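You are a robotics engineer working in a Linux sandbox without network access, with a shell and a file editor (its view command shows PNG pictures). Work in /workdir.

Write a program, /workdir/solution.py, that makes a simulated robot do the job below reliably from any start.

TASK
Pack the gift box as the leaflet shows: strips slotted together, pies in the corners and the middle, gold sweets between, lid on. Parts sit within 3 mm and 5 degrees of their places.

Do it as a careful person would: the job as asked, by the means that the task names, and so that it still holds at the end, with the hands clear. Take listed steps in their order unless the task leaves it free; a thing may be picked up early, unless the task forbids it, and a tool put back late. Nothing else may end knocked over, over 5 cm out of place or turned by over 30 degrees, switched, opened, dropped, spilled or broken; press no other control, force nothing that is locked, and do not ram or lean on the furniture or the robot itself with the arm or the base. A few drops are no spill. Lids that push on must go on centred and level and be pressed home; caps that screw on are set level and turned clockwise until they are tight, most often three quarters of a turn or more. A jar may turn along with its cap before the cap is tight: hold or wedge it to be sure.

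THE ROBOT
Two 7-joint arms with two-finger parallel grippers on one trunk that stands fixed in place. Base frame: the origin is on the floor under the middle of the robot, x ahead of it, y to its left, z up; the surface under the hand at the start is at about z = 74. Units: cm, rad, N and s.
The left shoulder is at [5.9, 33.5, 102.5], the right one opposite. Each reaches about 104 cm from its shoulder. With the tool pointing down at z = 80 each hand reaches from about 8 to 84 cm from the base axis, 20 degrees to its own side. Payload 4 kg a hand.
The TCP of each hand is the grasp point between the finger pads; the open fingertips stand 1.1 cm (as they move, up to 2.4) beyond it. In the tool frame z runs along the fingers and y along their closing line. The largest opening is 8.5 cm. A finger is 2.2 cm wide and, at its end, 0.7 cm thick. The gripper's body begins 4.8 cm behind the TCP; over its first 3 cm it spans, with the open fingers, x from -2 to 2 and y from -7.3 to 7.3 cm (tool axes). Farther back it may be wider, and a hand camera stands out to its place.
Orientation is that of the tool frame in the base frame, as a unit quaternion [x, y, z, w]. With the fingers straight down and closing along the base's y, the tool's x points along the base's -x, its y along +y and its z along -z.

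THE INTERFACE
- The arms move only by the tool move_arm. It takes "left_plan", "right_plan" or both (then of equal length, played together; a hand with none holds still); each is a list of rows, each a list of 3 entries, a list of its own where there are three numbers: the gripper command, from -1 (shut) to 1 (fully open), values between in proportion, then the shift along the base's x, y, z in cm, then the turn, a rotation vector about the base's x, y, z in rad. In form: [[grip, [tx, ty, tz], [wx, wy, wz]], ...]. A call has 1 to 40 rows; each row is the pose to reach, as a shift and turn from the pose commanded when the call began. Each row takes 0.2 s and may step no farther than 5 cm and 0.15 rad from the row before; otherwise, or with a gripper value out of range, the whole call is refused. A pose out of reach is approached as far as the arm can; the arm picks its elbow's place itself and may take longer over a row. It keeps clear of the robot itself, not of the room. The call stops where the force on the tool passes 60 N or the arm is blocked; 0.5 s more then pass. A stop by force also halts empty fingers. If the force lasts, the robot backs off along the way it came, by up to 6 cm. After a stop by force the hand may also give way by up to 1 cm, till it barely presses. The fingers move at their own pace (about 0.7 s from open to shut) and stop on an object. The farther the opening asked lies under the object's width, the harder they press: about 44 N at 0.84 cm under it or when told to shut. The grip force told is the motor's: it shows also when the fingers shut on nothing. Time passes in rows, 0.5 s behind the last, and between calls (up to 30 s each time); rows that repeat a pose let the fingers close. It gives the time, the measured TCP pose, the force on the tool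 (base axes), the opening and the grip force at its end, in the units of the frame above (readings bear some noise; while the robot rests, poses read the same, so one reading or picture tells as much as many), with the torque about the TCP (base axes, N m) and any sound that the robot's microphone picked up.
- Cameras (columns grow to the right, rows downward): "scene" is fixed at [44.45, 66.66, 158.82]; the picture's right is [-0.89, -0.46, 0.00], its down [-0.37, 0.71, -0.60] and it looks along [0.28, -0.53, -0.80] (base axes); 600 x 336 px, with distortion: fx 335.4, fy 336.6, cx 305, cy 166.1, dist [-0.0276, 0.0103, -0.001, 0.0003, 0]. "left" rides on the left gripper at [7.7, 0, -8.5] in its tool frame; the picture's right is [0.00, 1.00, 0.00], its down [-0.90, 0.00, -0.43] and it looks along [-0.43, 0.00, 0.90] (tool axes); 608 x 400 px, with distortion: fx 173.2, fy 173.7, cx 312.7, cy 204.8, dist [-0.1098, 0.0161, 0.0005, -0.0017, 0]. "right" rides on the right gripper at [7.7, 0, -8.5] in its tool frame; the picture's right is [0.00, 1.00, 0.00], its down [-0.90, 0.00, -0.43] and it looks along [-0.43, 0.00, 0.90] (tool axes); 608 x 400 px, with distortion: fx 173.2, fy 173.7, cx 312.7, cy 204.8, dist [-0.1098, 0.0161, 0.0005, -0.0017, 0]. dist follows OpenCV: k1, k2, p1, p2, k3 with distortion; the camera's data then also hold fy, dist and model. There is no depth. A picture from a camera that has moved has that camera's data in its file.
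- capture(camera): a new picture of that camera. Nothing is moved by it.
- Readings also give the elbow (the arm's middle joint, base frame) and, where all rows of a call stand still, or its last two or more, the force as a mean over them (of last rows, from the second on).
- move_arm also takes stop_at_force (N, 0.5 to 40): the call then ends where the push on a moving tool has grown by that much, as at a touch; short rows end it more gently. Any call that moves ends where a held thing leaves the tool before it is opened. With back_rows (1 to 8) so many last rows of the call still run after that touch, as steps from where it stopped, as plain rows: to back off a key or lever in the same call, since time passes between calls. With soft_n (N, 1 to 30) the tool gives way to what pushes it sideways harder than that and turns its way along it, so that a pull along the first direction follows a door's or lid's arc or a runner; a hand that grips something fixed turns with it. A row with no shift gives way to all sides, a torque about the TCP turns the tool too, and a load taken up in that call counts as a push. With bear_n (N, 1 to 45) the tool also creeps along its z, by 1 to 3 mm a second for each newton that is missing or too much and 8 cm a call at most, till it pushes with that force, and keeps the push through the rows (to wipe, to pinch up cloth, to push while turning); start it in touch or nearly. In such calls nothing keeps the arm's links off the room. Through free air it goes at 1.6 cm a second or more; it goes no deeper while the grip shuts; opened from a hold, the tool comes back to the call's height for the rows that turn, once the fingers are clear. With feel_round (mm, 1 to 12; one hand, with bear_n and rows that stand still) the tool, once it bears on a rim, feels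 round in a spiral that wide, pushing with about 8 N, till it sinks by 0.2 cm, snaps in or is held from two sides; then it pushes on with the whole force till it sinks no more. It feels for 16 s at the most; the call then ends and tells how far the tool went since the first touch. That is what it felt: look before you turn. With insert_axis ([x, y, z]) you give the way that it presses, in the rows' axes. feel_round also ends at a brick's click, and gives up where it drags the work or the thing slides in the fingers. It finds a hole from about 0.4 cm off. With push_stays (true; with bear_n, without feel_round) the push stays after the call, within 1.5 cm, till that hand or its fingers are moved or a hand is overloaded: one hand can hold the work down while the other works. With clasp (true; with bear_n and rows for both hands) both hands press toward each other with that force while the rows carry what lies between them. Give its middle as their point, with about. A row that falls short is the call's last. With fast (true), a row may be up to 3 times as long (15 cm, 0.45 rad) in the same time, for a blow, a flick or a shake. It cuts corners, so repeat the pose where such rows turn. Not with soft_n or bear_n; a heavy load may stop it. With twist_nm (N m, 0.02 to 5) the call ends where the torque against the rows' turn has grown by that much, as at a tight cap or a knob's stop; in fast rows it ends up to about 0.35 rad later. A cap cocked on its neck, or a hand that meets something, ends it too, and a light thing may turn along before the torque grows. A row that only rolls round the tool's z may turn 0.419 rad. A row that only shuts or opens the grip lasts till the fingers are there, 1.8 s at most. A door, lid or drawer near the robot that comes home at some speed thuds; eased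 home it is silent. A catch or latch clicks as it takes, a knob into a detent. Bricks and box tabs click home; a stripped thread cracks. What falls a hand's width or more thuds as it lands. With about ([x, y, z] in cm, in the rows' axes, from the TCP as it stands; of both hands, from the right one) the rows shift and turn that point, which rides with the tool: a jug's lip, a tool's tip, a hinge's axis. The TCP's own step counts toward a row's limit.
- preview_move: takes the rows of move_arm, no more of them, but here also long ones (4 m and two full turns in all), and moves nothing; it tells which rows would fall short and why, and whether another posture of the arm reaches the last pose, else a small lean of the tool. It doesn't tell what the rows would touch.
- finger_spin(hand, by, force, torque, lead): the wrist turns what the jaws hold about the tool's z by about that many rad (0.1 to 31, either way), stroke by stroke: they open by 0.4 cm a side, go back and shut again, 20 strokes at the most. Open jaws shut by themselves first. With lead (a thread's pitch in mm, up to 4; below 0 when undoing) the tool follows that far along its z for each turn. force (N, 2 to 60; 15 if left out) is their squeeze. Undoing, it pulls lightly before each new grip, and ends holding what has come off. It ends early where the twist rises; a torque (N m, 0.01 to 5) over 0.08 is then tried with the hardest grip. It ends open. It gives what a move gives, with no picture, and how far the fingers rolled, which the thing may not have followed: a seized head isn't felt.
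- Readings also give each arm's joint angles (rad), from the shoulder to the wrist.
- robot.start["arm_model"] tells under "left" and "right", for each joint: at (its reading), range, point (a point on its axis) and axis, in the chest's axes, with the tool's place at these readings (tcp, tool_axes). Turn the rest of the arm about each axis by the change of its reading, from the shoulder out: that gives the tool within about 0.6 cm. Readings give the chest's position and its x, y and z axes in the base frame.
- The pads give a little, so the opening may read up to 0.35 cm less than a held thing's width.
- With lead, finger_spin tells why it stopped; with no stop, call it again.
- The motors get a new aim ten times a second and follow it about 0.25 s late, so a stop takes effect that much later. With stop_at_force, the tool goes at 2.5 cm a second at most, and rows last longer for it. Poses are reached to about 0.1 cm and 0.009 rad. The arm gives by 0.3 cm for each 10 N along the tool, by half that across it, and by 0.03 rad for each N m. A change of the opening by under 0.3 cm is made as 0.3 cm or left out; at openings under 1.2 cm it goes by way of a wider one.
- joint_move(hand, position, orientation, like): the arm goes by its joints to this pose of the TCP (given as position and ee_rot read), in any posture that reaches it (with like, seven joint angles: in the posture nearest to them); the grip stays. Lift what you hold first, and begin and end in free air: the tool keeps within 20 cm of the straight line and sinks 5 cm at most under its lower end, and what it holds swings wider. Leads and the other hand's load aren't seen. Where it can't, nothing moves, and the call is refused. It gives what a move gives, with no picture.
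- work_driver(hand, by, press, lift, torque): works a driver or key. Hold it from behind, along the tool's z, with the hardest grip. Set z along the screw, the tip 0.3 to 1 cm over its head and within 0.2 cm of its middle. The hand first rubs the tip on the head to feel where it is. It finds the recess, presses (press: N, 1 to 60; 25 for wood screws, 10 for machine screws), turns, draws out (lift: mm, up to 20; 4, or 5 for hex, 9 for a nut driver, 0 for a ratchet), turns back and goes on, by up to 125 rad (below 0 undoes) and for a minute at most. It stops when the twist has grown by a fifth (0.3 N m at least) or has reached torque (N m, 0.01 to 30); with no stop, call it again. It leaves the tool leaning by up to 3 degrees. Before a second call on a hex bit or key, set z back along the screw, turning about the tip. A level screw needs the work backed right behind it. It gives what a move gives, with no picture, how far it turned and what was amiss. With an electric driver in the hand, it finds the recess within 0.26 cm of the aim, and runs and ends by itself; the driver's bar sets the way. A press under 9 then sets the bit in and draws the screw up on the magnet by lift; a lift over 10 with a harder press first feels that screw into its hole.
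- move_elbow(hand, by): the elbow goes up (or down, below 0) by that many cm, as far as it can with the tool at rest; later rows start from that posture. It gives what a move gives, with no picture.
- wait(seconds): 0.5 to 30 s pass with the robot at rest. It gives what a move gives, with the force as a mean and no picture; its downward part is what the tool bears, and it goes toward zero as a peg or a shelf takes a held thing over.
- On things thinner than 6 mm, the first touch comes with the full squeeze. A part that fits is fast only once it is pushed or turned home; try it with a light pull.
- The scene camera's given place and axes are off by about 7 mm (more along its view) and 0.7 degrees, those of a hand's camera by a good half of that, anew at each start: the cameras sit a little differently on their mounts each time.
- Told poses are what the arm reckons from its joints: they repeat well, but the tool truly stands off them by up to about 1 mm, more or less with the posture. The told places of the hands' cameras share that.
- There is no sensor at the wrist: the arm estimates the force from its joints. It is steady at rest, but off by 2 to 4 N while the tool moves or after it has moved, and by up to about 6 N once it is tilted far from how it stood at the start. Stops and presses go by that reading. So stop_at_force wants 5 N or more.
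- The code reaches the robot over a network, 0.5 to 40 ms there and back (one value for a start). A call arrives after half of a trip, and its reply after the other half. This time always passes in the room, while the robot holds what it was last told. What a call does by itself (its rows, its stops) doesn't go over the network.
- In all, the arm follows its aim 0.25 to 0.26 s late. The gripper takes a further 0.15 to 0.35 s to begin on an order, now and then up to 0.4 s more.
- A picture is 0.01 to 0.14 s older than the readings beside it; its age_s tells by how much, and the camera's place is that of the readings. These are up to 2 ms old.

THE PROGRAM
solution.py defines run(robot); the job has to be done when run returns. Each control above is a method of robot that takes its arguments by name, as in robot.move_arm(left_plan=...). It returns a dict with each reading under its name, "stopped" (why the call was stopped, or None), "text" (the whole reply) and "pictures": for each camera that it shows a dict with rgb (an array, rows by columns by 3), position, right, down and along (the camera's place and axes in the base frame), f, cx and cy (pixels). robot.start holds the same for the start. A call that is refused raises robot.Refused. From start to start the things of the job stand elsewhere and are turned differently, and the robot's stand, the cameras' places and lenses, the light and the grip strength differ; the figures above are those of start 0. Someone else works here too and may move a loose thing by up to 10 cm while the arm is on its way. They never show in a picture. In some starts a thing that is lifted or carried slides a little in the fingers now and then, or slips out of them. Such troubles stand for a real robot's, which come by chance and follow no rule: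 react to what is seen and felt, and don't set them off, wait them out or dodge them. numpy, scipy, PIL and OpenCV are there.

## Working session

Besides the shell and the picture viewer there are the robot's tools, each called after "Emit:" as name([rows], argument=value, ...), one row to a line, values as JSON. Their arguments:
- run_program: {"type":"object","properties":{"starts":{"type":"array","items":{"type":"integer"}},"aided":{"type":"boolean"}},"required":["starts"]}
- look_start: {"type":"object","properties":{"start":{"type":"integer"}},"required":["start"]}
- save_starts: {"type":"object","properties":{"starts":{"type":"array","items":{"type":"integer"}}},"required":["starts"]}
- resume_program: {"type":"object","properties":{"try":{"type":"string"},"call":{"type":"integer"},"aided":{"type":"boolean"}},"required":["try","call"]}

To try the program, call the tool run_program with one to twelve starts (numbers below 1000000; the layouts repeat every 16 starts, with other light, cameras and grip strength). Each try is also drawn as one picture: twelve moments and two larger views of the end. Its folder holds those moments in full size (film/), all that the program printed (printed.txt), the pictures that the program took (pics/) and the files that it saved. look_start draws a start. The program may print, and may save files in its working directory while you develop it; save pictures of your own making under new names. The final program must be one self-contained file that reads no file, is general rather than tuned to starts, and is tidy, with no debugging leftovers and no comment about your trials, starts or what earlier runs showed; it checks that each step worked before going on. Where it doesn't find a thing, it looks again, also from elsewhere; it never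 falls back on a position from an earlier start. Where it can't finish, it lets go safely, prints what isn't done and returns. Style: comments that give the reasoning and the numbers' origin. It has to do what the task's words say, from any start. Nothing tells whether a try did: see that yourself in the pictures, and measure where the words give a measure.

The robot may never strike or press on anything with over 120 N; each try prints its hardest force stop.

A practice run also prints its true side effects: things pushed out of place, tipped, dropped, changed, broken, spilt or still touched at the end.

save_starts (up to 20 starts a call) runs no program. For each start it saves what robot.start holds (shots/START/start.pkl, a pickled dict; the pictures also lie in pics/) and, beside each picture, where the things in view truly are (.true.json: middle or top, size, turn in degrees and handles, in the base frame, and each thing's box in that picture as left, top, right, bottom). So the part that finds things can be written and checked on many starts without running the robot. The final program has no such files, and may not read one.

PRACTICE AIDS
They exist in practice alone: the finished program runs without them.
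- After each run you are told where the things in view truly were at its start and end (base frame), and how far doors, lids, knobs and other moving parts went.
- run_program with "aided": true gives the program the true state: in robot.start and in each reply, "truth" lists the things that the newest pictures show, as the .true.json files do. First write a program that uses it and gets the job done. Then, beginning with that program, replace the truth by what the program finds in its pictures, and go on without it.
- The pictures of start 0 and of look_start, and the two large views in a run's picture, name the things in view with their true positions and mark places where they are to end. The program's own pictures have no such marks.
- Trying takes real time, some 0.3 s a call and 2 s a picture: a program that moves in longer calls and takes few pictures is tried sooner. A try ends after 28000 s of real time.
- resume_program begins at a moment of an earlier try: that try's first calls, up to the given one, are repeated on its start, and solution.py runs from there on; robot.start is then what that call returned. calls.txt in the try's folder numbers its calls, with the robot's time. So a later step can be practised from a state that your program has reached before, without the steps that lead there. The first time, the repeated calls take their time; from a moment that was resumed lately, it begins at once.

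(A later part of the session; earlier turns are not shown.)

View /tmp/m.png

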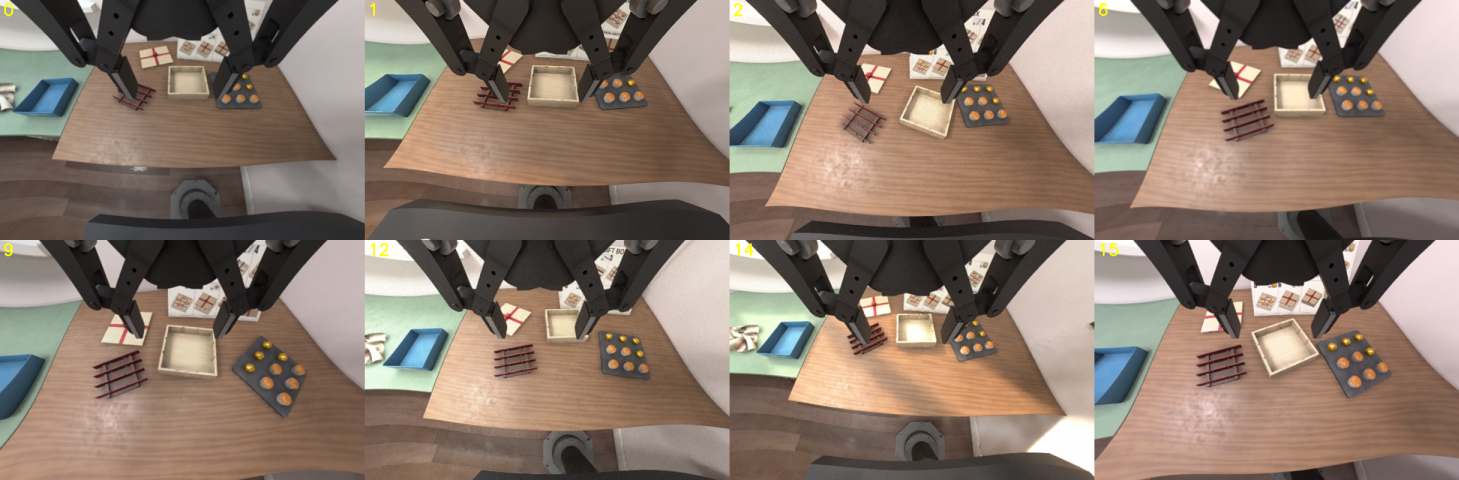

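```bash
cd /workdir && cat src/p0_head.py src/p1_geom.py src/p2_fit.py
```

```text
"""Pack the gift box: two pairs of slotted strips, five pies, four sweets, the lid.

The left hand does strips and lid, the right hand pies and sweets; whichever hand is
idle lends its camera as a second eye. Things are found by shape and colour and then
measured by fitting their known outlines to the pictures. Units: cm, rad, N.
"""
import itertools

import cv2
import numpy as np
from scipy.spatial.transform import Rotation

DEG = np.pi / 180
X, Y, Z = np.eye(3)

# ---- The parts, measured from pictures and by touch --------------------------------
BOX_HALF, BOX_WALL = 9.0, 0.7       # 18 cm square outside
BOX_RIM, BOX_FLOOR = 4.2, 0.5       # heights over the table
GROOVE = 2.817                      # grooves from the middle; cells lie twice as far apart
STRIP = np.array([17.1, 0.3, 2.2])  # length, thickness, height
RACK_SEAT = 0.6                     # the strips stand this high in their rack
SLATE_HALF, SLATE_TOP = 11.5, 0.8   # the board under pies and sweets
LID_TOP, LID_PLATE = 1.0, 0.4       # top face over the table; plate alone, without its plug
RIBBON_HALF = 0.9
KNOB_RADIUS, KNOB_HEIGHT = 1.5, 2.1

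# Fingertips over the treat's foot, its width there, and the opening that frees it.
# The sweet's sides are upright for their lowest 0.7 cm only.
TREAT_GRIP = {"pie": (1.1, 3.93, 4.05), "sweet": (0.4, 3.48, 3.8)}


# ---- Geometry: a pose is a 4 x 4 matrix --------------------------------------------
def pose(position, rotation=np.eye(3)):
    T = np.eye(4)
    T[:3, :3], T[:3, 3] = rotation, position
    return T


def turn(vector):
    return Rotation.from_rotvec(vector).as_matrix()


def flat(x, y, z, yaw=0.0):
    return pose([x, y, z], turn(Z * yaw))


def nudge(T, step):
    """T shifted and turned by a 6-vector that is given in its own axes."""
    return T @ pose(step[:3], turn(step[3:]))


def apply(T, points):
    return np.asarray(points, float) @ T[:3, :3].T + T[:3, 3]


def inverse(T):
    return pose(-T[:3, :3].T @ T[:3, 3], T[:3, :3].T)


def heading(vector):
    return np.arctan2(vector[1], vector[0])


def wrap(angle, period=2 * np.pi):
    return (angle + period / 2) % period - period / 2


def unit(v):
    return v / np.maximum(np.linalg.norm(v, axis=-1, keepdims=True), 1e-9)


def along(angle):
    return np.array([np.cos(angle), np.sin(angle), 0.0])


def tip_length(opening):
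    """How far the fingertips stand beyond the TCP: they swing on links 5.7 cm long.
    Gives 1.08 open, 2.26 at 4 cm and 2.41 shut, as touching the table does."""
    return np.sqrt(5.715 ** 2 - (opening / 2 - 0.54) ** 2) - 3.27


def block(low, high, T=np.eye(4)):
    """A cuboid as (pose of its middle, half sizes)."""
    low, high = np.array(low, float), np.array(high, float)
    return T @ pose((low + high) / 2), np.abs(high - low) / 2


def hand_blocks(tool, opening, own):
    """Cuboids that cover a gripper, to tell what it hides from a camera."""
    y, tip = opening / 2, tip_length(opening)
    blocks = [block([-3.8, -4.4, -15], [3.8, 4.4, -6.4], tool)]
    for side in (1, -1):
        swing = np.arctan2(-side * (y - 0.54), tip + 3.27)
        link = tool @ pose([0, side * 1.27, -7.8], turn(X * swing))
        blocks += [block([-1.25, side * (y - 0.02), tip - 3.9], [1.25, side * (y + 0.9), tip], tool),
                   block([-1.5, side * (y + 0.1), tip - 5.3], [1.5, side * (y + 1.6), tip - 1], tool),
                   block([-1.4, side * (y + 0.5), -9], [1.4, side * (y + 3.4), tip - 4], tool),
                   block([-1.2, side * 2.0, -9.5], [1.2, side * 7.5, tip - 6.5], tool),
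                   block([-2.0, -0.7, 0], [2.0, 0.7, 6.4], link)]
    if not own:  # wrist and camera
        blocks += [block([-6, -6, -38], [6, 6, -13], tool), block([3, -3, -14], [11, 3, -7.5], tool)]
    return blocks


def hidden(eye, points, blocks):
    """Which points lie behind one of the cuboids, seen from eye."""
    out = np.zeros(len(points), bool)
    for T, half in blocks:
        start = (eye - T[:3, 3]) @ T[:3, :3]
        way = (points - eye) @ T[:3, :3]
        way[np.abs(way) < 1e-9] = 1e-9
        a, b = (-half - start) / way, (half - start) / way
        enter, leave = np.minimum(a, b).max(1), np.maximum(a, b).min(1)
        out |= (enter < leave) & (enter < 1) & (leave > 0)
    return out


class Picture:
    """One picture with its camera. mount is the camera's error of place and axes; it is
    shared with the hand, so that calibration improves older pictures too."""

    def __init__(self, data, mount, blocks):
        self.rgb = np.asarray(data["rgb"], np.float32)
        u, _, vt = np.linalg.svd(np.array([data["right"], data["down"], data["along"]], float).T)
        self.told = pose(data["position"], u @ vt)
        self.focal = np.array([data["f"], data.get("fy", data["f"])], float)
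        self.centre = np.array([data["cx"], data["cy"]], float)
        self.dist = np.array(data.get("dist", np.zeros(5)), float)
        self.mount, self.blocks = mount, blocks

    @property
    def eye(self):
        return self.told[:3, 3] + self.told[:3, :3] @ self.mount[:3]

    def project(self, points, mount=None):
        T = nudge(self.told, self.mount if mount is None else mount)
        q = (points - T[:3, 3]) @ T[:3, :3]
        x, y = (q[..., :2] / np.maximum(q[..., 2:], 0.05)).T
        k1, k2, p1, p2, k3 = self.dist
        r2 = x * x + y * y
        gain = 1 + r2 * (k1 + r2 * (k2 + r2 * k3))
        bent = [x * gain + 2 * p1 * x * y + p2 * (r2 + 2 * x * x),
                y * gain + p1 * (r2 + 2 * y * y) + 2 * p2 * x * y]
        return np.stack(bent).T * self.focal + self.centre

    def sees(self, points, others=()):
        uv = self.project(points)
        ahead = unit(points - self.eye) @ self.told[:3, 2] > 0.3
        seen = ahead & (uv > 4).all(1) & (uv < np.array(self.rgb.shape[1::-1]) - 5).all(1)
        seen[seen] = ~hidden(self.eye, points[seen], self.blocks + list(others))
        return seen

    def sample(self, uv):
        uv = np.clip(uv, -9, 9999).astype(np.float32)
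        return cv2.remap(self.rgb, uv[..., 0], uv[..., 1], cv2.INTER_CUBIC, borderMode=cv2.BORDER_REPLICATE)


# ---- Measuring: fit a known outline to the edges in the pictures -------------------
# Mixes of red, green and blue in which each material is brighter than all around it.
# A last 1 evens out the shading first, which is strong on foil.
BRIGHT, RED, GREY = [0.2, 0.6, 0.2, 0], [0.4, -1, 0.25, 0], [-0.8, 0, 0.6, 0]
CRUST, GOLD = [0.3, 0.5, -0.8, 0], [0.3, 0.5, -0.8, 1]
UPRIGHT, SLIDING = (1, 1, 0, 0, 0, 1), (1, 1, 0, 0, 0, 0)  # freedoms of things on a known level
FREE = (1, 1, 1, 1, 1, 1)


def edge(start, end, outward, colour, step=0.4):
    """Rows of (point, tangent, outward direction, colour mix) along a straight edge."""
    start, end = np.array(start, float), np.array(end, float)
    n = max(3, int(np.linalg.norm(end - start) / step))
    points = start + (np.arange(n)[:, None] + 0.5) / n * (end - start)
    return np.hstack([points, np.tile(np.r_[unit(end - start), outward, colour], (n, 1))])


def four_times(edges):
    """The edges of one side of a square thing, repeated on all four."""
    return [np.hstack([e[:, :9] @ np.kron(np.eye(3), turn(Z * k * np.pi / 2).T), e[:, 9:]])
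            for k in range(4) for e in edges]


def box_outline(eye):
    """Outer and inner edges of the rim, origin in its middle; the grooves are left out."""
    inner = BOX_HALF - BOX_WALL
    spans = [(-8, -GROOVE - 0.7), (-GROOVE + 0.7, GROOVE - 0.7), (GROOVE + 0.7, 8)]
    return four_times([edge([BOX_HALF, -8.5, 0], [BOX_HALF, 8.5, 0], X, BRIGHT),
                       np.vstack([edge([inner, a, 0], [inner, b, 0], -X, BRIGHT) for a, b in spans])])


def lid_outline(eye):
    """Edges of the top face and of the ribbon, origin in the middle of that face."""
    edges = []
    for s in (1, -1):
        edges += [edge([BOX_HALF, s * 1.6, 0], [BOX_HALF, s * 8.6, 0], X, BRIGHT),
                  edge([2.4, s * RIBBON_HALF, 0], [8.6, s * RIBBON_HALF, 0], s * Y, RED)]
    return four_times(edges)


def slate_outline(eye):
    return four_times([edge([SLATE_HALF, -9.5, 0], [SLATE_HALF, 9.5, 0], X, GREY)])


def strip_outline(eye):
    """Silhouette of a strip, origin in its middle: edges with just one face towards the eye."""
    half, edges = STRIP / 2, []
    for i, j, k in ((0, 1, 2), (1, 2, 0), (2, 0, 1)):
        for a, b in itertools.product((1, -1), repeat=2):
            if (a * eye[j] > half[j]) != (b * eye[k] > half[k]):
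                out, run = a * np.eye(3)[j] + b * np.eye(3)[k], np.eye(3)[i] * half[i] * (0.95, 0.4, 0.6)[i]
                edges.append(edge(out * half - run, out * half + run, out, RED, (0.4, 0.02, 0.2)[i]))
    return edges


def round_outline(profile, colour):
    """Silhouette of a turned body with that profile of (radius, height), origin under it."""
    angles = np.linspace(0, 2 * np.pi, 120, endpoint=False)
    skin = np.array([[r * np.cos(a), r * np.sin(a), h] for r, h in profile for a in angles])

    def outline(eye):
        ray = unit(skin.mean(0) - eye)
        u = unit(np.cross(ray, X if abs(ray[0]) < 0.9 else Y))
        out = np.array([np.cos(a) * u + np.sin(a) * np.cross(ray, u) for a in angles[::2]])
        seen = (skin - eye) / ((skin - eye) @ ray)[:, None]
        points = skin[(seen @ out.T).argmax(0)]
        return np.split(np.hstack([points, np.cross(out, ray), out, np.tile(colour, (len(out), 1))]), 4)
    return outline


# The pie is known by its crust alone, a disc of 3.8 cm under a low dome; the sweet is a dome.
TREAT_OUTLINE = {
    "pie": round_outline([(1.9, 1.85), (1.9, 1.92), (1.2, 2.4), (0.01, 2.7)], CRUST),
    "sweet": round_outline([(1.4, 0)] + [(1.66 * np.cos(a), 1 + 1.6 * np.sin(a)) for a in np.linspace(0, 1.5, 9)], GOLD)}


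def find_edges(picture, rows, T, reach):
    """For each outline point, the best colour step within reach (cm) across the edge.
    Returns its pixel, the edge's normal in the picture, and whether there is a step at all."""
    points = apply(T, rows[:, :3])
    uv = picture.project(points)
    tangent = unit(picture.project(apply(T, rows[:, :3] + 0.01 * rows[:, 3:6])) - uv)
    normal = tangent[:, ::-1] * [1, -1]
    outward = picture.project(apply(T, rows[:, :3] + 0.01 * rows[:, 6:9])) - uv
    normal *= np.sign((normal * outward).sum(1) + 1e-12)[:, None]
    span = np.maximum(reach * picture.focal[0] / np.linalg.norm(points - picture.eye, axis=1), 1.5)
    offsets = np.arange(-np.ceil(span.max()) - 2, np.ceil(span.max()) + 2.1, 0.5)
    across = uv[:, None] + offsets[:, None] * normal[:, None]
    colours = sum(picture.sample(across + s * tangent[:, None]) for s in (-0.7, 0, 0.7)) / 3
    level = colours.max(2) + 80
    profile = (colours * rows[:, None, 9:12]).sum(2) * (level.mean(1, keepdims=True) / level) ** rows[:, 12:]
    step, offsets = profile[:, :-4] - profile[:, 4:], offsets[2:-2]
    before, here, after, offsets = step[:, :-2], step[:, 1:-1], step[:, 2:], offsets[1:-1]
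    peak = (here >= before) & (here > after) & (np.abs(offsets) <= span[:, None])
    best = np.arange(len(rows)), (peak * here * (1 - 0.5 * (offsets / span[:, None]) ** 2)).argmax(1)
    bend = np.minimum(before[best] - 2 * here[best] + after[best], -1e-6)
    offset = offsets[best[1]] + np.clip(0.25 * (before[best] - after[best]) / bend, -0.5, 0.5)
    # Less than 4 grey levels or 5 % of the brightness is grain, not an edge.
    real = peak[best] & (here[best] > np.maximum(4, 0.05 * colours.max(2).max(1)))
    return uv + offset[:, None] * normal, normal, real


class Fit:
    """Pose T of an outline that best matches the pictures, found from a nearby guess.

    freedom: how far the guess may be off in its own axes (cm, and tenths of a radian);
    reach: how far the edges may lie from it; mount: a camera mount to calibrate alongside.
    share tells how much of the visible outline was found, shares the same edge by edge."""

    def __init__(self, outline, guess, pictures, freedom=UPRIGHT, reach=0.8, blocks=(), mount=None):
        # The told mounts are off by some 4 mm and 0.4 degrees.
        # The seventh unknown is how many pixels the blur moves all edges outwards.
        sigma = np.r_[np.multiply(freedom, [1, 1, 1, 0.1, 0.1, 0.1]), 0.2, [0.4] * 3, [0.007] * 3]
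        free = np.flatnonzero(sigma[:7 if mount is None else 13])
        x = np.r_[np.zeros(7), np.zeros(6) if mount is None else mount]
        self.T, self.share, self.count, self.shares = guess, 0.0, 0, np.zeros(1)

        def misses(x):
            T = nudge(guess, x[:6])
            return x[6] + np.concatenate([
                ((p.project(apply(T, local), x[7:] if p.mount is mount else None) - uv) * normal).sum(1)
                for p, local, uv, normal, _, _ in seen])

        for scale in (1, 0.6, 0.35, 0.2, 0.2):
            seen = []
            for p in pictures:
                edges = outline(apply(inverse(self.T), p.eye))
                rows, ids = np.vstack(edges), np.repeat(np.arange(len(edges)), [len(e) for e in edges])
                ok = p.sees(apply(self.T, rows[:, :3]), blocks)
                if ok.sum() > 3:
                    seen.append((p, rows[ok, :3], *find_edges(p, rows[ok], self.T, reach * scale), ids[ok]))
            if not seen:
                return
            real, ids = (np.concatenate([s[k] for s in seen]) for k in (4, 5))
            for _ in range(4):  # Gauss-Newton; points that miss by pixels count for little
                r = misses(x)
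                J = np.array([(misses(x + 1e-5 * np.eye(13)[k]) - r) / 1e-5 for k in free]).T
                width = max(0.5, 1.5 * np.median(np.abs(r[real]))) if real.any() else 1
                w = real / (1 + (r / width) ** 2)
                self.stiffness = J.T @ (w[:, None] * J) + np.diag(sigma[free] ** -2)
                x[free] -= np.linalg.solve(self.stiffness, J.T @ (w * r) + x[free] / sigma[free] ** 2)
            self.T, self.step = nudge(guess, x[:6]), x[:7].copy()
            if mount is not None:
                mount[:] = x[7:]
        self.residual = misses(x)
        good = real & (np.abs(self.residual) < 0.9)
        self.count, self.share = int(good.sum()), good.mean()
        total = np.bincount(ids, minlength=len(edges))
        self.shares = np.where(total > 5, np.bincount(ids, good, len(edges)) / np.maximum(total, 1), np.nan)
        self.seen, self.good = seen, good
```

```bash
cd /workdir && cat src/p3_find.py src/p4_hand.py
```

```text
# ---- Finding: search top-down maps of the pictures ---------------------------------
class Map:
    """A picture redrawn as seen from straight above, true for things at height z."""

    def __init__(self, picture, centre, half, z, cell=0.25, yaw=0.0):
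        self.frame, self.cell, self.half = flat(centre[0], centre[1], z, yaw), cell, half
        axis = np.arange(-half, half + 1e-6, cell)
        local = np.stack(np.meshgrid(axis, axis, [0.0], indexing="ij"), -1).reshape(-1, 3)
        points, shape = apply(self.frame, local), (len(axis), len(axis))
        self.points = points.reshape(*shape, 3)
        self.valid = picture.sees(points).reshape(shape)
        self.rgb = np.maximum(picture.sample(picture.project(points).reshape(*shape, 2)), 0)
        # Logarithms, so that exposure drops out of contrasts and of colours.
        r, g, b = np.log(self.rgb + 6).transpose(2, 0, 1)
        self.bright, self.red, self.yellow = g, r - 2 * g + b, g - b

    def over_usual(self, channel):
        """A channel less its median, which takes out the camera's colour cast."""
        return (channel - np.median(channel[self.valid])) * self.valid if self.valid.any() else channel * 0

    def search(self, feature, pattern, size, yaws, count, apart):
        """Poses at which pattern(u, v), a set of weights, correlates best with the feature."""
        axis = np.arange(-int(size / self.cell), int(size / self.cell) + 1) * self.cell
        x, y = np.meshgrid(axis, axis, indexing="ij")
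        best, best_yaw = np.full(feature.shape, -np.inf), np.zeros(feature.shape)
        for yaw in yaws:
            k = pattern(np.abs(x * np.cos(yaw) + y * np.sin(yaw)), np.abs(y * np.cos(yaw) - x * np.sin(yaw)))
            score = cv2.filter2D(feature.astype(np.float32), -1, (k / k[k > 0].sum()).astype(np.float32),
                                 borderType=cv2.BORDER_CONSTANT)
            best_yaw[score > best] = yaw
            best = np.maximum(best, score)
        found = []
        for _ in range(count):
            at = np.unravel_index(best.argmax(), best.shape)
            if best[at] < 0.15:
                break
            found.append(flat(*self.points[at], best_yaw[at]))
            best[np.linalg.norm(self.points - self.points[at], axis=2) < apart] = -np.inf
        return found


def balanced(inside, outside):
    return inside / inside.sum() - outside / outside.sum()


def find_box(picture, centre, half, table):
    """Fits of the box, best first. Its rim is a thin bright line round a square."""
    m = Map(picture, centre, half, table + BOX_RIM, 0.3)
    ridge = cv2.morphologyEx(m.bright, cv2.MORPH_TOPHAT, np.ones((7, 7), np.uint8))
    guesses = m.search(np.clip(ridge / 0.2, 0, 1) * m.valid,
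                       lambda u, v: balanced(abs(np.maximum(u, v) - 8.65) < 0.45, abs(np.maximum(u, v) - 10.2) < 0.6),
                       15.5, np.arange(0, 90, 3) * DEG, 5, 3)
    fits = [Fit(box_outline, g, [picture], [1, 1, 1, 0, 0, 1], 0.8) for g in guesses]
    return sorted(fits, key=lambda f: -f.count)


def find_lid(picture, centre, half, z):
    """Fits of the lid, best first. Its ribbon is a red cross between plain quarters."""
    m = Map(picture, centre, half, z, 0.3)
    guesses = m.search(np.clip(m.over_usual(m.red) / 0.4, 0, 1),
                       lambda u, v: balanced((np.minimum(u, v) < 0.9) & (np.maximum(u, v) < 9),
                                             (np.minimum(u, v) > 1.5) & (np.maximum(u, v) < 9)),
                       13, np.arange(0, 90, 4) * DEG, 4, 6)
    fits = [Fit(lid_outline, g, [picture], [1, 1, 1, 0, 0, 1], 1.0) for g in guesses]
    return sorted(fits, key=lambda f: -f.count)


def find_slate(picture, centre, half, z):
    """Fits of the slate board, best first: a square without the table's yellow."""
    m = Map(picture, centre, half, z, 0.4)
    guesses = m.search(np.clip(-m.over_usual(m.yellow) / 0.2, 0, 1) * (m.over_usual(m.bright) < 0),
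                       lambda u, v: balanced(abs(np.maximum(u, v) - 10.3) < 1, abs(np.maximum(u, v) - 12.8) < 1),
                       20, np.arange(0, 90, 3) * DEG, 2, 6)
    fits = [Fit(slate_outline, g, [picture], [1, 1, 0.3, 0, 0, 1], 1.0) for g in guesses]
    return sorted(fits, key=lambda f: -f.count)


def find_strips(picture, centre, half, z):
    """Fits of the upright strips whose middles are at height z: long thin red bars."""
    m = Map(picture, centre, half, z + 0.6, 0.25)
    guesses = m.search(np.clip(m.over_usual(m.red) / 0.25, 0, 1),
                       lambda u, v: balanced((u < 8.5) & (v < 0.4),
                                             (u < 8.5) & (abs(v - 1.8) < 0.4) | (abs(u - 10.3) < 1.2) & (v < 0.7)),
                       12, np.arange(0, 180, 2.5) * DEG, 14, 2.5)
    fits = [Fit(strip_outline, nudge(g, -0.6 * np.eye(6)[2]), [picture], reach=0.8) for g in guesses]
    found = []
    for fit in sorted(fits, key=lambda f: -f.count):
        offsets = [np.abs(apply(inverse(f.T), fit.T[:3, 3])) for f in found]
        if fit.count > 40 and fit.share > 0.6 and all(u > 15 or v > 1.5 for u, v, _ in offsets):
            found.append(fit)
    return found


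def notch_depth(picture, T):
    """How much darker a strip's top edge is where slots would be: about 0 with the slots down."""
    depths = []
    for side in (1, -1):
        u = np.arange(1.2, 4.4, 0.1)
        points = apply(T, np.c_[side * u, 0 * u, 0 * u + STRIP[2] / 2])
        if picture.sees(points).all():
            red = picture.sample(picture.project(points)[None])[0, :, 0]
            depths.append(1 - red[8:-8].min() / min(red[:8].mean(), red[-8:].mean()))
    return np.mean(depths) if depths else 0.0


def find_treats(picture, centre, half, z, table_yellow):
    """(kind, fit) of the pies and sweets that stand at height z: yellow discs. In logarithms,
    crust is some 0.4 yellower than the table and foil more than 0.8."""
    m = Map(picture, centre, half, z + 1.6, 0.2)
    guesses = m.search(np.clip((m.yellow - table_yellow - 0.1) / 0.15, 0, 1) * m.valid,
                       lambda u, v: balanced(np.hypot(u, v) < 1.6, abs(np.hypot(u, v) - 2.9) < 0.4),
                       3.4, [0], 14, 3)
    found = []
    for guess in guesses:
        inside = (np.linalg.norm(m.points - guess[:3, 3], axis=2) < 1.4) & m.valid
        if inside.sum() > 60:
            excess = np.percentile(m.yellow[inside], 60) - table_yellow
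            kind = "sweet" if excess > 0.72 else "pie"
            fit = Fit(TREAT_OUTLINE[kind], flat(*guess[:2, 3], z), [picture], SLIDING, 0.7)
            fit.excess = excess
            if excess > 0.15 and fit.count > 24 and fit.share > 0.6:
                found.append((kind, fit))
    return found


class Ground:
    """The room round the job on a 0.5 cm grid: top is the table, tall is leaflet or wall."""

    def __init__(self, pictures, table, pale_things):
        maps = [Map(p, (65, 0), 65, table, 0.5) for p in pictures]
        self.points = maps[0].points[..., :2]
        known = np.any([self.covered(T, BOX_HALF + 2) for T in pale_things], 0)
        bare, white, self.yellow = [], [], []
        for m in maps:
            # The table is what most of the room in front of the robot shows.
            front = m.valid & ~known & (np.abs(self.points - [55, 10]) < [22, 35]).all(2)
            bright, red, yellow = (cv2.blur(c, (3, 3)) - np.median(c[front]) for c in (m.bright, m.red, m.yellow))
            self.yellow.append(np.median(m.yellow[front]))
            pale = self.tidy(m.valid & ~known & (yellow < -0.07) & (bright > 0), cv2.MORPH_OPEN, 2)
            white.append(self.tidy(pale | ~m.valid, cv2.MORPH_CLOSE, 29))  # closed over the leaflet's print
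            plain = m.valid & (np.abs(red) < 0.1) & (np.abs(yellow) < 0.11) & (bright > -0.6)
            bare.append(self.tidy(plain, cv2.MORPH_OPEN, 9) & ~white[-1])
        # Glare and parallax move with the camera, so one view of bare table is proof enough.
        bare = np.any(bare, 0)
        self.tall = self.largest(self.tidy((np.sum(white, 0) > 1) & ~bare & ~known
                                           & (self.points[..., 0] > 45), cv2.MORPH_OPEN, 5))
        hull = cv2.convexHull(cv2.findNonZero(self.largest(bare | known).astype(np.uint8)))
        self.top = (cv2.fillConvexPoly(np.zeros(bare.shape, np.uint8), hull, 1) > 0) & ~self.tall

    @staticmethod
    def tidy(mask, how, size):
        return cv2.morphologyEx(mask.astype(np.uint8), how, np.ones((size, size), np.uint8)) > 0

    @staticmethod
    def largest(mask):
        labels = cv2.connectedComponents(mask.astype(np.uint8))[1]
        return mask & (labels == np.bincount(labels[mask], minlength=1).argmax())

    def covered(self, T, half):
        """The cells under a rectangle with that pose and those half sizes."""
        return (np.abs((self.points - T[:2, 3]) @ T[:2, :2]) < half).all(2)

    def headroom(self, point):
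        """Distance from a point to the foot of the nearest tall thing."""
        return np.linalg.norm(self.points[self.tall] - point[:2], axis=1).min(initial=99)


# ---- Moving ------------------------------------------------------------------------
DOWN = np.diag([-1.0, 1.0, -1.0])  # fingers down, closing along y, camera towards the robot
WRIST = 30.95                      # from the TCP back to the wrist's centre
REACH = (36.0, 71.0)               # shoulder to wrist with a well bent elbow; straight it is 73.5


class Trouble(Exception):
    """A step went wrong in a way that looking again and retrying may mend."""


def tool_pose(point, yaw, pitch=0.0, roll=0.0):
    """A positive pitch points the fingers away from the camera's side."""
    return pose(point, turn(Z * yaw) @ turn(-Y * pitch) @ turn(X * roll) @ DOWN)


def raised(T, height):
    return pose(T[:3, 3] + Z * height, T[:3, :3])


def at_height(T, z):
    return raised(T, z - T[2, 3])


def blend(A, B, share):
    """The pose that share of the way from A to B."""
    spin = Rotation.from_matrix(B[:3, :3] @ A[:3, :3].T).as_rotvec()
    return pose(A[:3, 3] + share * (B[:3, 3] - A[:3, 3]), turn(share * spin) @ A[:3, :3])


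def gap(A, B):
    """Level distance between two poses."""
    return np.linalg.norm(A[:2, 3] - B[:2, 3])


class Hand:
    def __init__(self, job, name, side):
        self.job, self.name, self.side = job, name, side
        self.shoulder = np.array([5.9, 33.5 * side, 102.5])
        self.mount = np.zeros(6)
        self.asked = 8.5
        self.aim = self.tool  # the commanded pose, from which rows count
        self.source = None    # while it has a load: its own pose as it took it ...
        self.held = None      # ... and the load's pose in the tool frame
        # The last joint ends just where the camera points at the shoulder. Its sign at the
        # start tells which way round the free full turn lies.
        self.way = side * np.sign(self.read("joint angles")[6])

    def read(self, what):
        return self.job.reading[f"{self.name}_{what}"]

    @property
    def tool(self):
        return pose(self.read("position"), Rotation.from_quat(self.read("ee_rot")).as_matrix())

    @property
    def opening(self):
        return self.read("grip_width")

    @property
    def holding(self):
        return self.source is not None

    def still_holds(self):
        """Idle fingers read up to 0.2 N and those on a pie 0.5 to 1.2, so a low reading is taken
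        again; shut on nothing they read more, but no opening."""
        for _ in range(4 * self.holding):
            if self.read("grasp_force") > 0.35 and self.opening > 0.12:
                return True
            self.wait()
        self.source = None
        return False

    def wait(self, seconds=0.5):
        self.job.reading = self.job.robot.wait(seconds=seconds)

    def azimuth(self, point):
        return heading(point[:2] - self.shoulder[:2])

    def stretch(self, T):
        return np.linalg.norm(T[:3, 3] - WRIST * T[:3, 2] - self.shoulder)

    def split(self, T):
        """Yaw, counted within the wrist's free turn; that count from the turn's start; the lean."""
        axis = np.cross(-Z, T[:3, 2])
        lean = unit(axis) * np.arctan2(np.linalg.norm(axis), -T[2, 2])
        yaw = heading(-(turn(-lean) @ T[:3, 0]))
        azimuth = self.azimuth(T[:3, 3] - WRIST * T[:3, 2])
        twist = (self.way * (yaw - azimuth) + 40 * DEG) % (2 * np.pi) - 40 * DEG
        return azimuth + self.way * twist, twist, turn(-Z * yaw) @ lean

    def twisted(self, point, twist, pitch=0.0):
        """The pose at point whose camera is turned by twist away from the shoulder."""
        return tool_pose(point, self.azimuth(point) + self.way * twist, pitch)

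    def awkwardness(self, T, twist=70 * DEG):
        """A cost: over 1 where the pose nears the end of the reach or the turn, or a tall thing."""
        own, stretch = self.split(T)[1], self.stretch(T)
        cost = 0.1 * abs(own - twist) + 5 * max(0, 10 * DEG - own, own - 290 * DEG)
        cost += 0.5 * max(0, stretch - REACH[1], REACH[0] - stretch)
        for part, radius in (([8, 0, -10], 4.5), ([0, 4, -7], 4.5), ([0, -4, -7], 4.5)):
            cost += 0.5 * max(0, radius - self.job.ground.headroom(apply(T, part)))
        return cost

    def drawn_in(self, T, limit=REACH[1] + 1):
        """The pose itself, or moved towards the shoulder until it is in reach."""
        wrist = T[:3, 3] - WRIST * T[:3, 2] - self.shoulder
        excess = np.linalg.norm(wrist[:2]) - np.sqrt(max(limit ** 2 - wrist[2] ** 2, 0))
        return pose(T[:3, 3] - max(excess, 0) * along(heading(wrist)), T[:3, :3])

    def send(self, steps, **options):
        """Play (shift, turn) steps; returns why the call stopped, or None."""
        grip = float(np.clip(2 * self.asked / 8.5 - 1, -1, 1))
        rows = [[grip, [float(v) for v in shift], [float(v) for v in spin]] for shift, spin in steps]
        self.job.reading = self.job.robot.move_arm(**{self.name + "_plan": rows}, **options)
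        stopped, (shift, spin), start = self.job.reading["stopped"], steps[-1], self.aim
        self.aim = pose(start[:3, 3] + shift, turn(spin) @ start[:3, :3])
        if stopped and "line" in stopped and shift.any():
            self.aim = blend(start, self.aim, (self.tool[:3, 3] - start[:3, 3]) @ shift / (shift @ shift))
        elif stopped:
            self.aim = self.tool
        return stopped

    def grip(self, opening):
        self.asked = opening
        self.send([(np.zeros(3), np.zeros(3))])

    def release(self, opening):
        self.source = None
        self.grip(opening)

    def move(self, goal, pace=4.0):
        """Straight to a pose through free air, pace in cm a row, easing in and out."""
        part = 0
        while part < 1:
            start = self.aim
            (yaw0, _, lean0), (yaw1, _, lean1) = self.split(start), self.split(goal)
            shift, angle = goal[:3, 3] - start[:3, 3], abs(yaw1 - yaw0) + np.linalg.norm(lean1 - lean0)
            rows = max(np.linalg.norm(shift) / pace, angle / 0.135, 1e-3)
            part = min(1, 20 / rows)  # 20 rows stay under half a turn, where rotation vectors wrap
            speeds = np.r_[0.6, np.ones(int(np.ceil(rows * part)) - 1), 0.4] if rows > 0.3 else np.ones(1)
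            steps = []
            for s in np.cumsum(speeds) / speeds.sum() * part:
                R = turn(Z * (yaw0 + s * (yaw1 - yaw0))) @ turn(lean0 + s * (lean1 - lean0)) @ DOWN
                steps.append((s * shift, Rotation.from_matrix(R @ start[:3, :3].T).as_rotvec()))
            stopped = self.send(steps)
            if stopped:
                raise Trouble(f"the {self.name} arm was stopped: {stopped}")
            # Friction in the joints leaves half a millimetre at random; only what lasts is made up for.
            shift, angle = self.miss(self.aim)
            self.aim = blend(self.aim, self.tool, 0.25 if shift < 0.25 and angle < 0.02 else 1)
            if shift > 1.5 or angle > 0.08:
                raise Trouble(f"the {self.name} arm fell short")

    def miss(self, goal):
        tool = self.tool
        return (np.linalg.norm(goal[:3, 3] - tool[:3, 3]),
                Rotation.from_matrix(goal[:3, :3] @ tool[:3, :3].T).magnitude())

    def settle(self, goal, pace=4.0):
        """Move to within a millimetre or so."""
        for _ in range(3):
            self.move(goal, pace)
            shift, angle = self.miss(goal)
            if shift < 0.13 and angle < 0.012:
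                break

    def travel(self, goal, height, pace=4.0):
        """Up to that height, across, and down to the goal."""
        if self.tool[2, 3] < height - 0.5:
            self.move(self.drawn_in(at_height(self.aim, height), 73), min(pace, 2.5))
        if goal[2, 3] < height - 0.5:
            self.move(self.drawn_in(at_height(goal, height)), pace)
        self.move(goal, pace)

    def feel(self, shift, force=6.0, step=0.25):
        """A slow straight move that ends at a touch; tells whether there was one."""
        n = int(np.clip(np.ceil(np.linalg.norm(shift) / step), 1, 40))
        return bool(self.send([(shift * (k + 1) / n, np.zeros(3)) for k in range(n)], stop_at_force=force))

    def lower(self, z, force=6.0, step=0.25):
        """Feel straight down to that height; returns how far above it the hand was stopped."""
        touched = self.feel(Z * (z - self.aim[2, 3]), force, step)
        return max(self.tool[2, 3] - z, 0) if touched else 0.0
```

```bash
cd /workdir && cat src/p5_job.py
```

```text
# ---- The job -----------------------------------------------------------------------
CARRY = 9.5  # TCP over the table at which anything held passes 1.5 cm over the box


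def squared(T, yaw, period=np.pi / 2):
    """The same place, named by the one of its equal turns that is nearest to yaw."""
    own = heading(T[:3, 0])
    return T @ flat(0, 0, 0, yaw + wrap(own - yaw, period) - own)


def trusted(fits, count=110, share=0.72):
    """The best fit if most of its outline was there; chance fits reach about half."""
    good = [f for f in fits if f.count >= count and f.share > share]
    return good[0] if good else None


class Cell:
    """One of the nine compartments, at (i, j) from the middle one."""

    def __init__(self, i, j):
        self.middle = np.array([i, j, 0]) * 2 * GROOVE + Z * (BOX_FLOOR - BOX_RIM)
        self.kind = "sweet" if (i + j) % 2 else "pie"
        self.corner = bool(i and j)
        # The fingers close across the line to the box's middle, which keeps them off the walls;
        # in the middle cell along a diagonal, where there is most room.
        self.yaw = np.arctan2(j, i) if i or j else np.pi / 4
        self.filled = False


class Job:
    def __init__(self, robot):
        self.robot, self.reading = robot, robot.start
        self.left, self.right = self.hands = Hand(self, "left", 1), Hand(self, "right", -1)
        self.table = 74.0  # as told; the touch on the box's floor refines it
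        self.box = self.lid = self.slate = self.ground = None
        self.strips, self.treats = [], []  # poses of those still to be packed
        self.seated = []                   # strips in the box, in its frame
        self.cells = [Cell(i, j) for i, j in ((1, 1), (1, -1), (-1, 1), (-1, -1), (0, 0),
                                              (1, 0), (0, 1), (0, -1), (-1, 0))]

    # -- Looking

    def look(self, hand=None):
        """A picture from that hand's camera, or from the scene camera."""
        name = hand.name if hand else "scene"
        data = self.robot.capture(camera=name)["pictures"][name]
        blocks = [b for h in self.hands for b in hand_blocks(h.tool, h.opening * (h.opening > 1), h is hand)]
        picture = Picture(data, hand.mount if hand else np.zeros(6), blocks)
        picture.camera = name
        return picture

    def other(self, hand):
        return self.right if hand is self.left else self.left

    def park(self, hand):
        """Out of the other hand's way, near its own shoulder's line."""
        goal = hand.twisted(np.array([40, 30 * hand.side, self.table + 24]), 25 * DEG)
        if gap(hand.tool, goal) > 3:
            hand.travel(goal, self.table + 14)

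    def look_out(self, hand, x=48, y=20, pitch=22 * DEG):
        """A picture of the whole table from high up."""
        hand.asked = hand.asked if hand.holding else 8.5
        hand.travel(hand.twisted(np.array([x, y * hand.side, self.table + 29]), 5 * DEG, pitch), self.table + 14)
        return self.look(hand)

    def look_at(self, hand, point, height=14, twist=30 * DEG):
        """A picture from over the point; where that is out of reach, the hand leans towards it."""
        hand.asked = hand.asked if hand.holding else 8.5
        for pitch in np.arange(0, 50, 5) * DEG:
            goal = hand.twisted(np.array([*point[:2], self.table + height]), twist, pitch)
            goal = pose(goal[:3, 3] + 4 * -goal[:3, 0] * [1, 1, 0] - np.tan(pitch) * (height - 2) * along(hand.azimuth(point)),
                        goal[:3, :3])
            if hand.stretch(goal) < REACH[1]:
                break
        hand.travel(hand.drawn_in(goal), self.table + CARRY + 2)
        return self.look(hand)

    def seek(self, what, hand, near, find, picture=None):
        """What find(picture, half) makes of the first view that shows the thing: the picture at
        hand, then from over where it was, then the whole table through each camera."""
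        views = [(lambda: picture, 25)] if picture else []
        views += [(lambda: self.look_at(hand, near), 25), (lambda: self.look_at(hand, near, 24, 80 * DEG), 35),
                  (lambda: self.look_out(hand), 55), (self.look, 55)]
        for view, half in views:
            found = find(view(), half)
            if found:
                return found
        raise Trouble(f"{what} is not to be seen")

    def box_blocks(self):
        """Walls and seated strips, to tell what they hide."""
        walls = [block([BOX_HALF - BOX_WALL, -BOX_HALF, -BOX_RIM], [BOX_HALF, BOX_HALF, 0],
                       self.box @ flat(0, 0, 0, k * np.pi / 2)) for k in range(4)]
        return walls + [(self.box @ T, STRIP / 2) for T in self.seated]

    def see_box(self, hand, picture, blocks=()):
        """Measure the box anew; tells whether it stood where it was thought to."""
        # Until the camera is calibrated, its own error shows as height and lean of the box.
        # A narrow search comes first, as a wide one may take the foot of a wall for its rim.
        freedom, reaches = (UPRIGHT, (0.35, 0.8)) if hand.mount.any() else ((1, 1, 1, 0.2, 0.2, 1), (1.3,))
        fit = max((Fit(box_outline, self.box, [picture], freedom, reach, blocks) for reach in reaches), key=lambda f: f.share)
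        if trusted([fit], 70):
            self.box = flat(*fit.T[:2, 3], self.table + BOX_RIM, heading(fit.T[:3, 0]))
            return True
        near = self.box[:3, 3]
        fit = self.seek("the box", hand, near, lambda p, half: trusted(find_box(p, near, half, self.table)), picture)
        self.box = at_height(squared(fit.T, heading(self.box[:3, 0])), self.table + BOX_RIM)
        return False

    def loose_strips(self, picture, near, half):
        found = find_strips(picture, near, half, self.table + RACK_SEAT + STRIP[2] / 2)
        return [f for f in found if gap(f.T, self.lid) > 11 and gap(f.T, self.box) > 9
                and self.ground.headroom(f.T[:3, 3]) > 2]

    def loose_treats(self, picture, near, half):
        """(kind, pose) of pies and sweets outside the box, each at the height of what it stands on."""
        found = []
        for kind, fit in find_treats(picture, near, half, self.table + SLATE_TOP, self.yellow[picture.camera]):
            if np.abs(apply(inverse(self.slate), fit.T[:3, 3])[:2]).max() > SLATE_HALF + 0.5:
                fit = Fit(TREAT_OUTLINE[kind], at_height(fit.T, self.table), [picture], SLIDING, 1.0)
            outside = np.abs(apply(inverse(self.box), fit.T[:3, 3])[:2]).max() > BOX_HALF
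            if outside and self.ground.headroom(fit.T[:3, 3]) > 1:
                found.append((kind, fit.T))
        return found

    def survey(self):
        """Find everything roughly, and map the table."""
        middle = np.array([68.0, 5.0, 0])
        for shift, pitch in ((0, 22), (8, 12), (-5, 35)):
            pictures = [self.look_out(h, 48 + shift, 22, pitch * DEG) for h in self.hands] + [self.look()]

            def best(find, z):
                return trusted(sorted((f for p in pictures[:2] for f in find(p, middle, 50, z)), key=lambda f: -f.count)
                               + find(pictures[2], middle, 50, z))

            fits = (best(find_box, self.table), best(find_lid, self.table + LID_TOP),
                    best(find_slate, self.table + SLATE_TOP))
            if all(fits):
                break
        else:
            raise Trouble("box, lid and slate are not all to be seen")
        self.box, self.lid, self.slate = (at_height(squared(f.T, 0), self.table + z)
                                          for f, z in zip(fits, (BOX_RIM, LID_TOP, SLATE_TOP)))
        self.ground = Ground(pictures, self.table, [self.box, self.lid])
        self.yellow = dict(zip(("left", "right", "scene"), self.ground.yellow))
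        self.treats = self.loose_treats(pictures[1], self.slate[:3, 3], 25)
        self.strips = [f.T for f in self.seek("the strips", self.left, self.lid[:3, 3] - 22 * X,
                                              lambda p, half: self.loose_strips(p, self.lid[:3, 3] - 18 * X, half + 5),
                                              pictures[0])]
        self.rack = self.strips[0] @ pose(apply(inverse(self.strips[0]), np.mean([T[:3, 3] for T in self.strips], 0)))

    # -- Bringing the box within reach

    def taken(self, box=True, lid=True):
        """The cells of the map where nothing can be put."""
        things = [(self.slate, SLATE_HALF), (self.rack, (9, 7.5))] + [(T, 2.5) for _, T in self.treats]
        things += [(self.box, BOX_HALF)] * box + [(self.lid, BOX_HALF)] * lid
        return np.any([~self.ground.top] + [self.ground.covered(T, half) for T, half in things], 0)

    def box_strain(self, point):
        """By how many cm a box there would miss the zone where both hands can work upright in it.
        The right one goes to cells 8 cm from its middle; a camera stands out 11 cm further."""
        left, right = (np.linalg.norm(point[:2] - h.shoulder[:2]) for h in self.hands)
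        return (max(0, right - 62.5) + max(0, left - 66) + max(0, 40 - min(left, right))
                + max(0, 18 - self.ground.headroom(point)))

    def box_shift(self):
        """The shortest free straight pull that brings the box best into that zone."""
        inner = self.ground.points[self.taken(box=False) & ~self.ground.covered(self.box, BOX_HALF + 0.7)]
        local = (inner - self.box[:2, 3]) @ self.box[:2, :2]
        local = local[np.abs(local).max(1) < 42]
        options = [(self.box_strain(self.box[:3, 3]), np.zeros(3))]
        for angle in np.arange(0, 360, 5) * DEG:
            for length in np.arange(1, 30):
                shift = length * along(angle)
                room = np.abs(local - shift[:2] @ self.box[:2, :2]).max(1).min(initial=99) - BOX_HALF
                if room < 0.6:
                    break
                point = self.box[:3, 3] + shift
                # The zone is tried 1 cm further out too, so that the box ends well inside it.
                strain = self.box_strain(point) + 0.3 * self.box_strain(point + X)
                options.append((strain + 0.02 * length + 0.2 * max(0, 2 - room), shift))
        return min(options, key=lambda o: o[0])[1]

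    def wall_grips(self, hand):
        """Tool poses that pinch a wall between its grooves, 1.1 cm deep."""
        for k, offset, flip, pitch in itertools.product(range(4), (0, 5.6, -5.6), (1, -1), (0, 15, -15, 30, -30)):
            side = self.box @ flat(0, 0, 0, k * np.pi / 2)
            T = side @ tool_pose([BOX_HALF - BOX_WALL / 2, offset, 1.3], flip * np.pi / 2, pitch * DEG)
            yield hand.awkwardness(raised(T, 4)) + 0.05 * abs(offset) + 0.02 * abs(pitch), T

    def fetch_box(self):
        """Pull the box over the table, by a wall, until both hands can work in it."""
        for _ in range(4):
            shift = self.box_shift() if self.box_strain(self.box[:3, 3]) > 0.5 else np.zeros(3)
            if np.linalg.norm(shift) < 1.5:
                return
            _, grip, hand = min(((cost + hand.awkwardness(pose(shift) @ T) + 0.01 * hand.stretch(T), T, hand)
                                 for hand in self.hands if not hand.holding for cost, T in self.wall_grips(hand)),
                                key=lambda o: o[0])
            self.park(self.other(hand))
            on_box = inverse(self.box) @ grip
            hand.asked = 3.4
            hand.travel(hand.drawn_in(raised(grip, 5)), self.table + CARRY)
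            if not self.see_box(hand, self.look(hand)):
                continue
            hand.move(raised(self.box @ on_box, 2))
            if hand.lower((self.box @ on_box)[2, 3], step=0.4) > 0.3:
                hand.move(raised(hand.aim, 4))
                continue
            hand.grip(0)
            if abs(hand.opening - BOX_WALL) < 0.3:
                hand.feel(shift, force=15, step=0.8)
                self.box = at_height(flat(*(hand.tool @ inverse(on_box))[:3, 3], heading(self.box[:3, 0])), self.box[2, 3])
            hand.grip(2.5)
            hand.move(hand.drawn_in(raised(hand.aim, 6)))
            self.see_box(hand, self.look(hand))

    # -- Calibration

    def touch_floor(self):
        """The height of the table, from touching the box's floor with shut fingers."""
        hand = self.right
        self.park(self.left)
        for _ in range(3):
            hand.asked = 0
            hand.travel(hand.twisted(self.box[:3, 3] + 7 * Z, 25 * DEG), self.table + CARRY)
            if self.see_box(hand, self.look(hand)):
                floor = self.table + BOX_FLOOR + tip_length(0)
                hand.lower(floor + 1.2, step=0.5)
                touched = hand.lower(floor - 1.5, force=5, step=0.15)
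                error = hand.tool[2, 3] - floor
                # Newtons per cm of asked squeeze: the full force comes at 0.84 cm, and
                # empty jaws show three quarters of it.
                self.firmness = hand.read("grasp_force") / 0.75 / 0.84
                hand.move(raised(hand.aim, 7))
                if touched and abs(error) < 1.5:
                    self.table += error
                    self.box, self.lid, self.slate = (raised(T, error) for T in (self.box, self.lid, self.slate))
                    return
        raise Trouble("the floor of the box could not be touched")

    def calibrate(self, hand):
        """Find the camera's true place on the hand: only with that do views of the box from
        different sides, heights and leans agree on where it stands."""
        self.park(self.other(hand))
        hand.asked = 8.5
        views = ((20, 15, 0, 3), (65, 11, 15, 0), (110, 17, -15, 3), (155, 12, 0, 0), (200, 14, 15, -2))
        pictures = []
        for twist, height, pitch, ahead in views + views[-2::-1] + views[1:]:
            goal = hand.twisted(np.array([*self.box[:2, 3], self.table + height]), twist * DEG, pitch * DEG)
            goal = hand.drawn_in(goal @ pose(-ahead * X))
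            if hand.awkwardness(goal, twist * DEG) > 1.5:
                continue
            hand.travel(goal, self.table + CARRY)
            picture = self.look(hand)
            fit = Fit(box_outline, self.box, [picture], (1, 1, 1, 0.2, 0.2, 1), 1.5)
            if not trusted([fit]):
                self.see_box(hand, picture)
                pictures = []  # the box was moved
                continue
            pictures.append(picture)
            if len(pictures) >= len(views):
                for reach in (1.5, 0.5):
                    fit = Fit(box_outline, self.box if reach > 1 else fit.T, pictures, reach=reach, mount=hand.mount)
                if fit.share > 0.85:
                    self.box = fit.T
                    return
                hand.mount[:] = 0
                pictures.pop(0)
        raise Trouble(f"the views of the {hand.name} camera do not agree")
```

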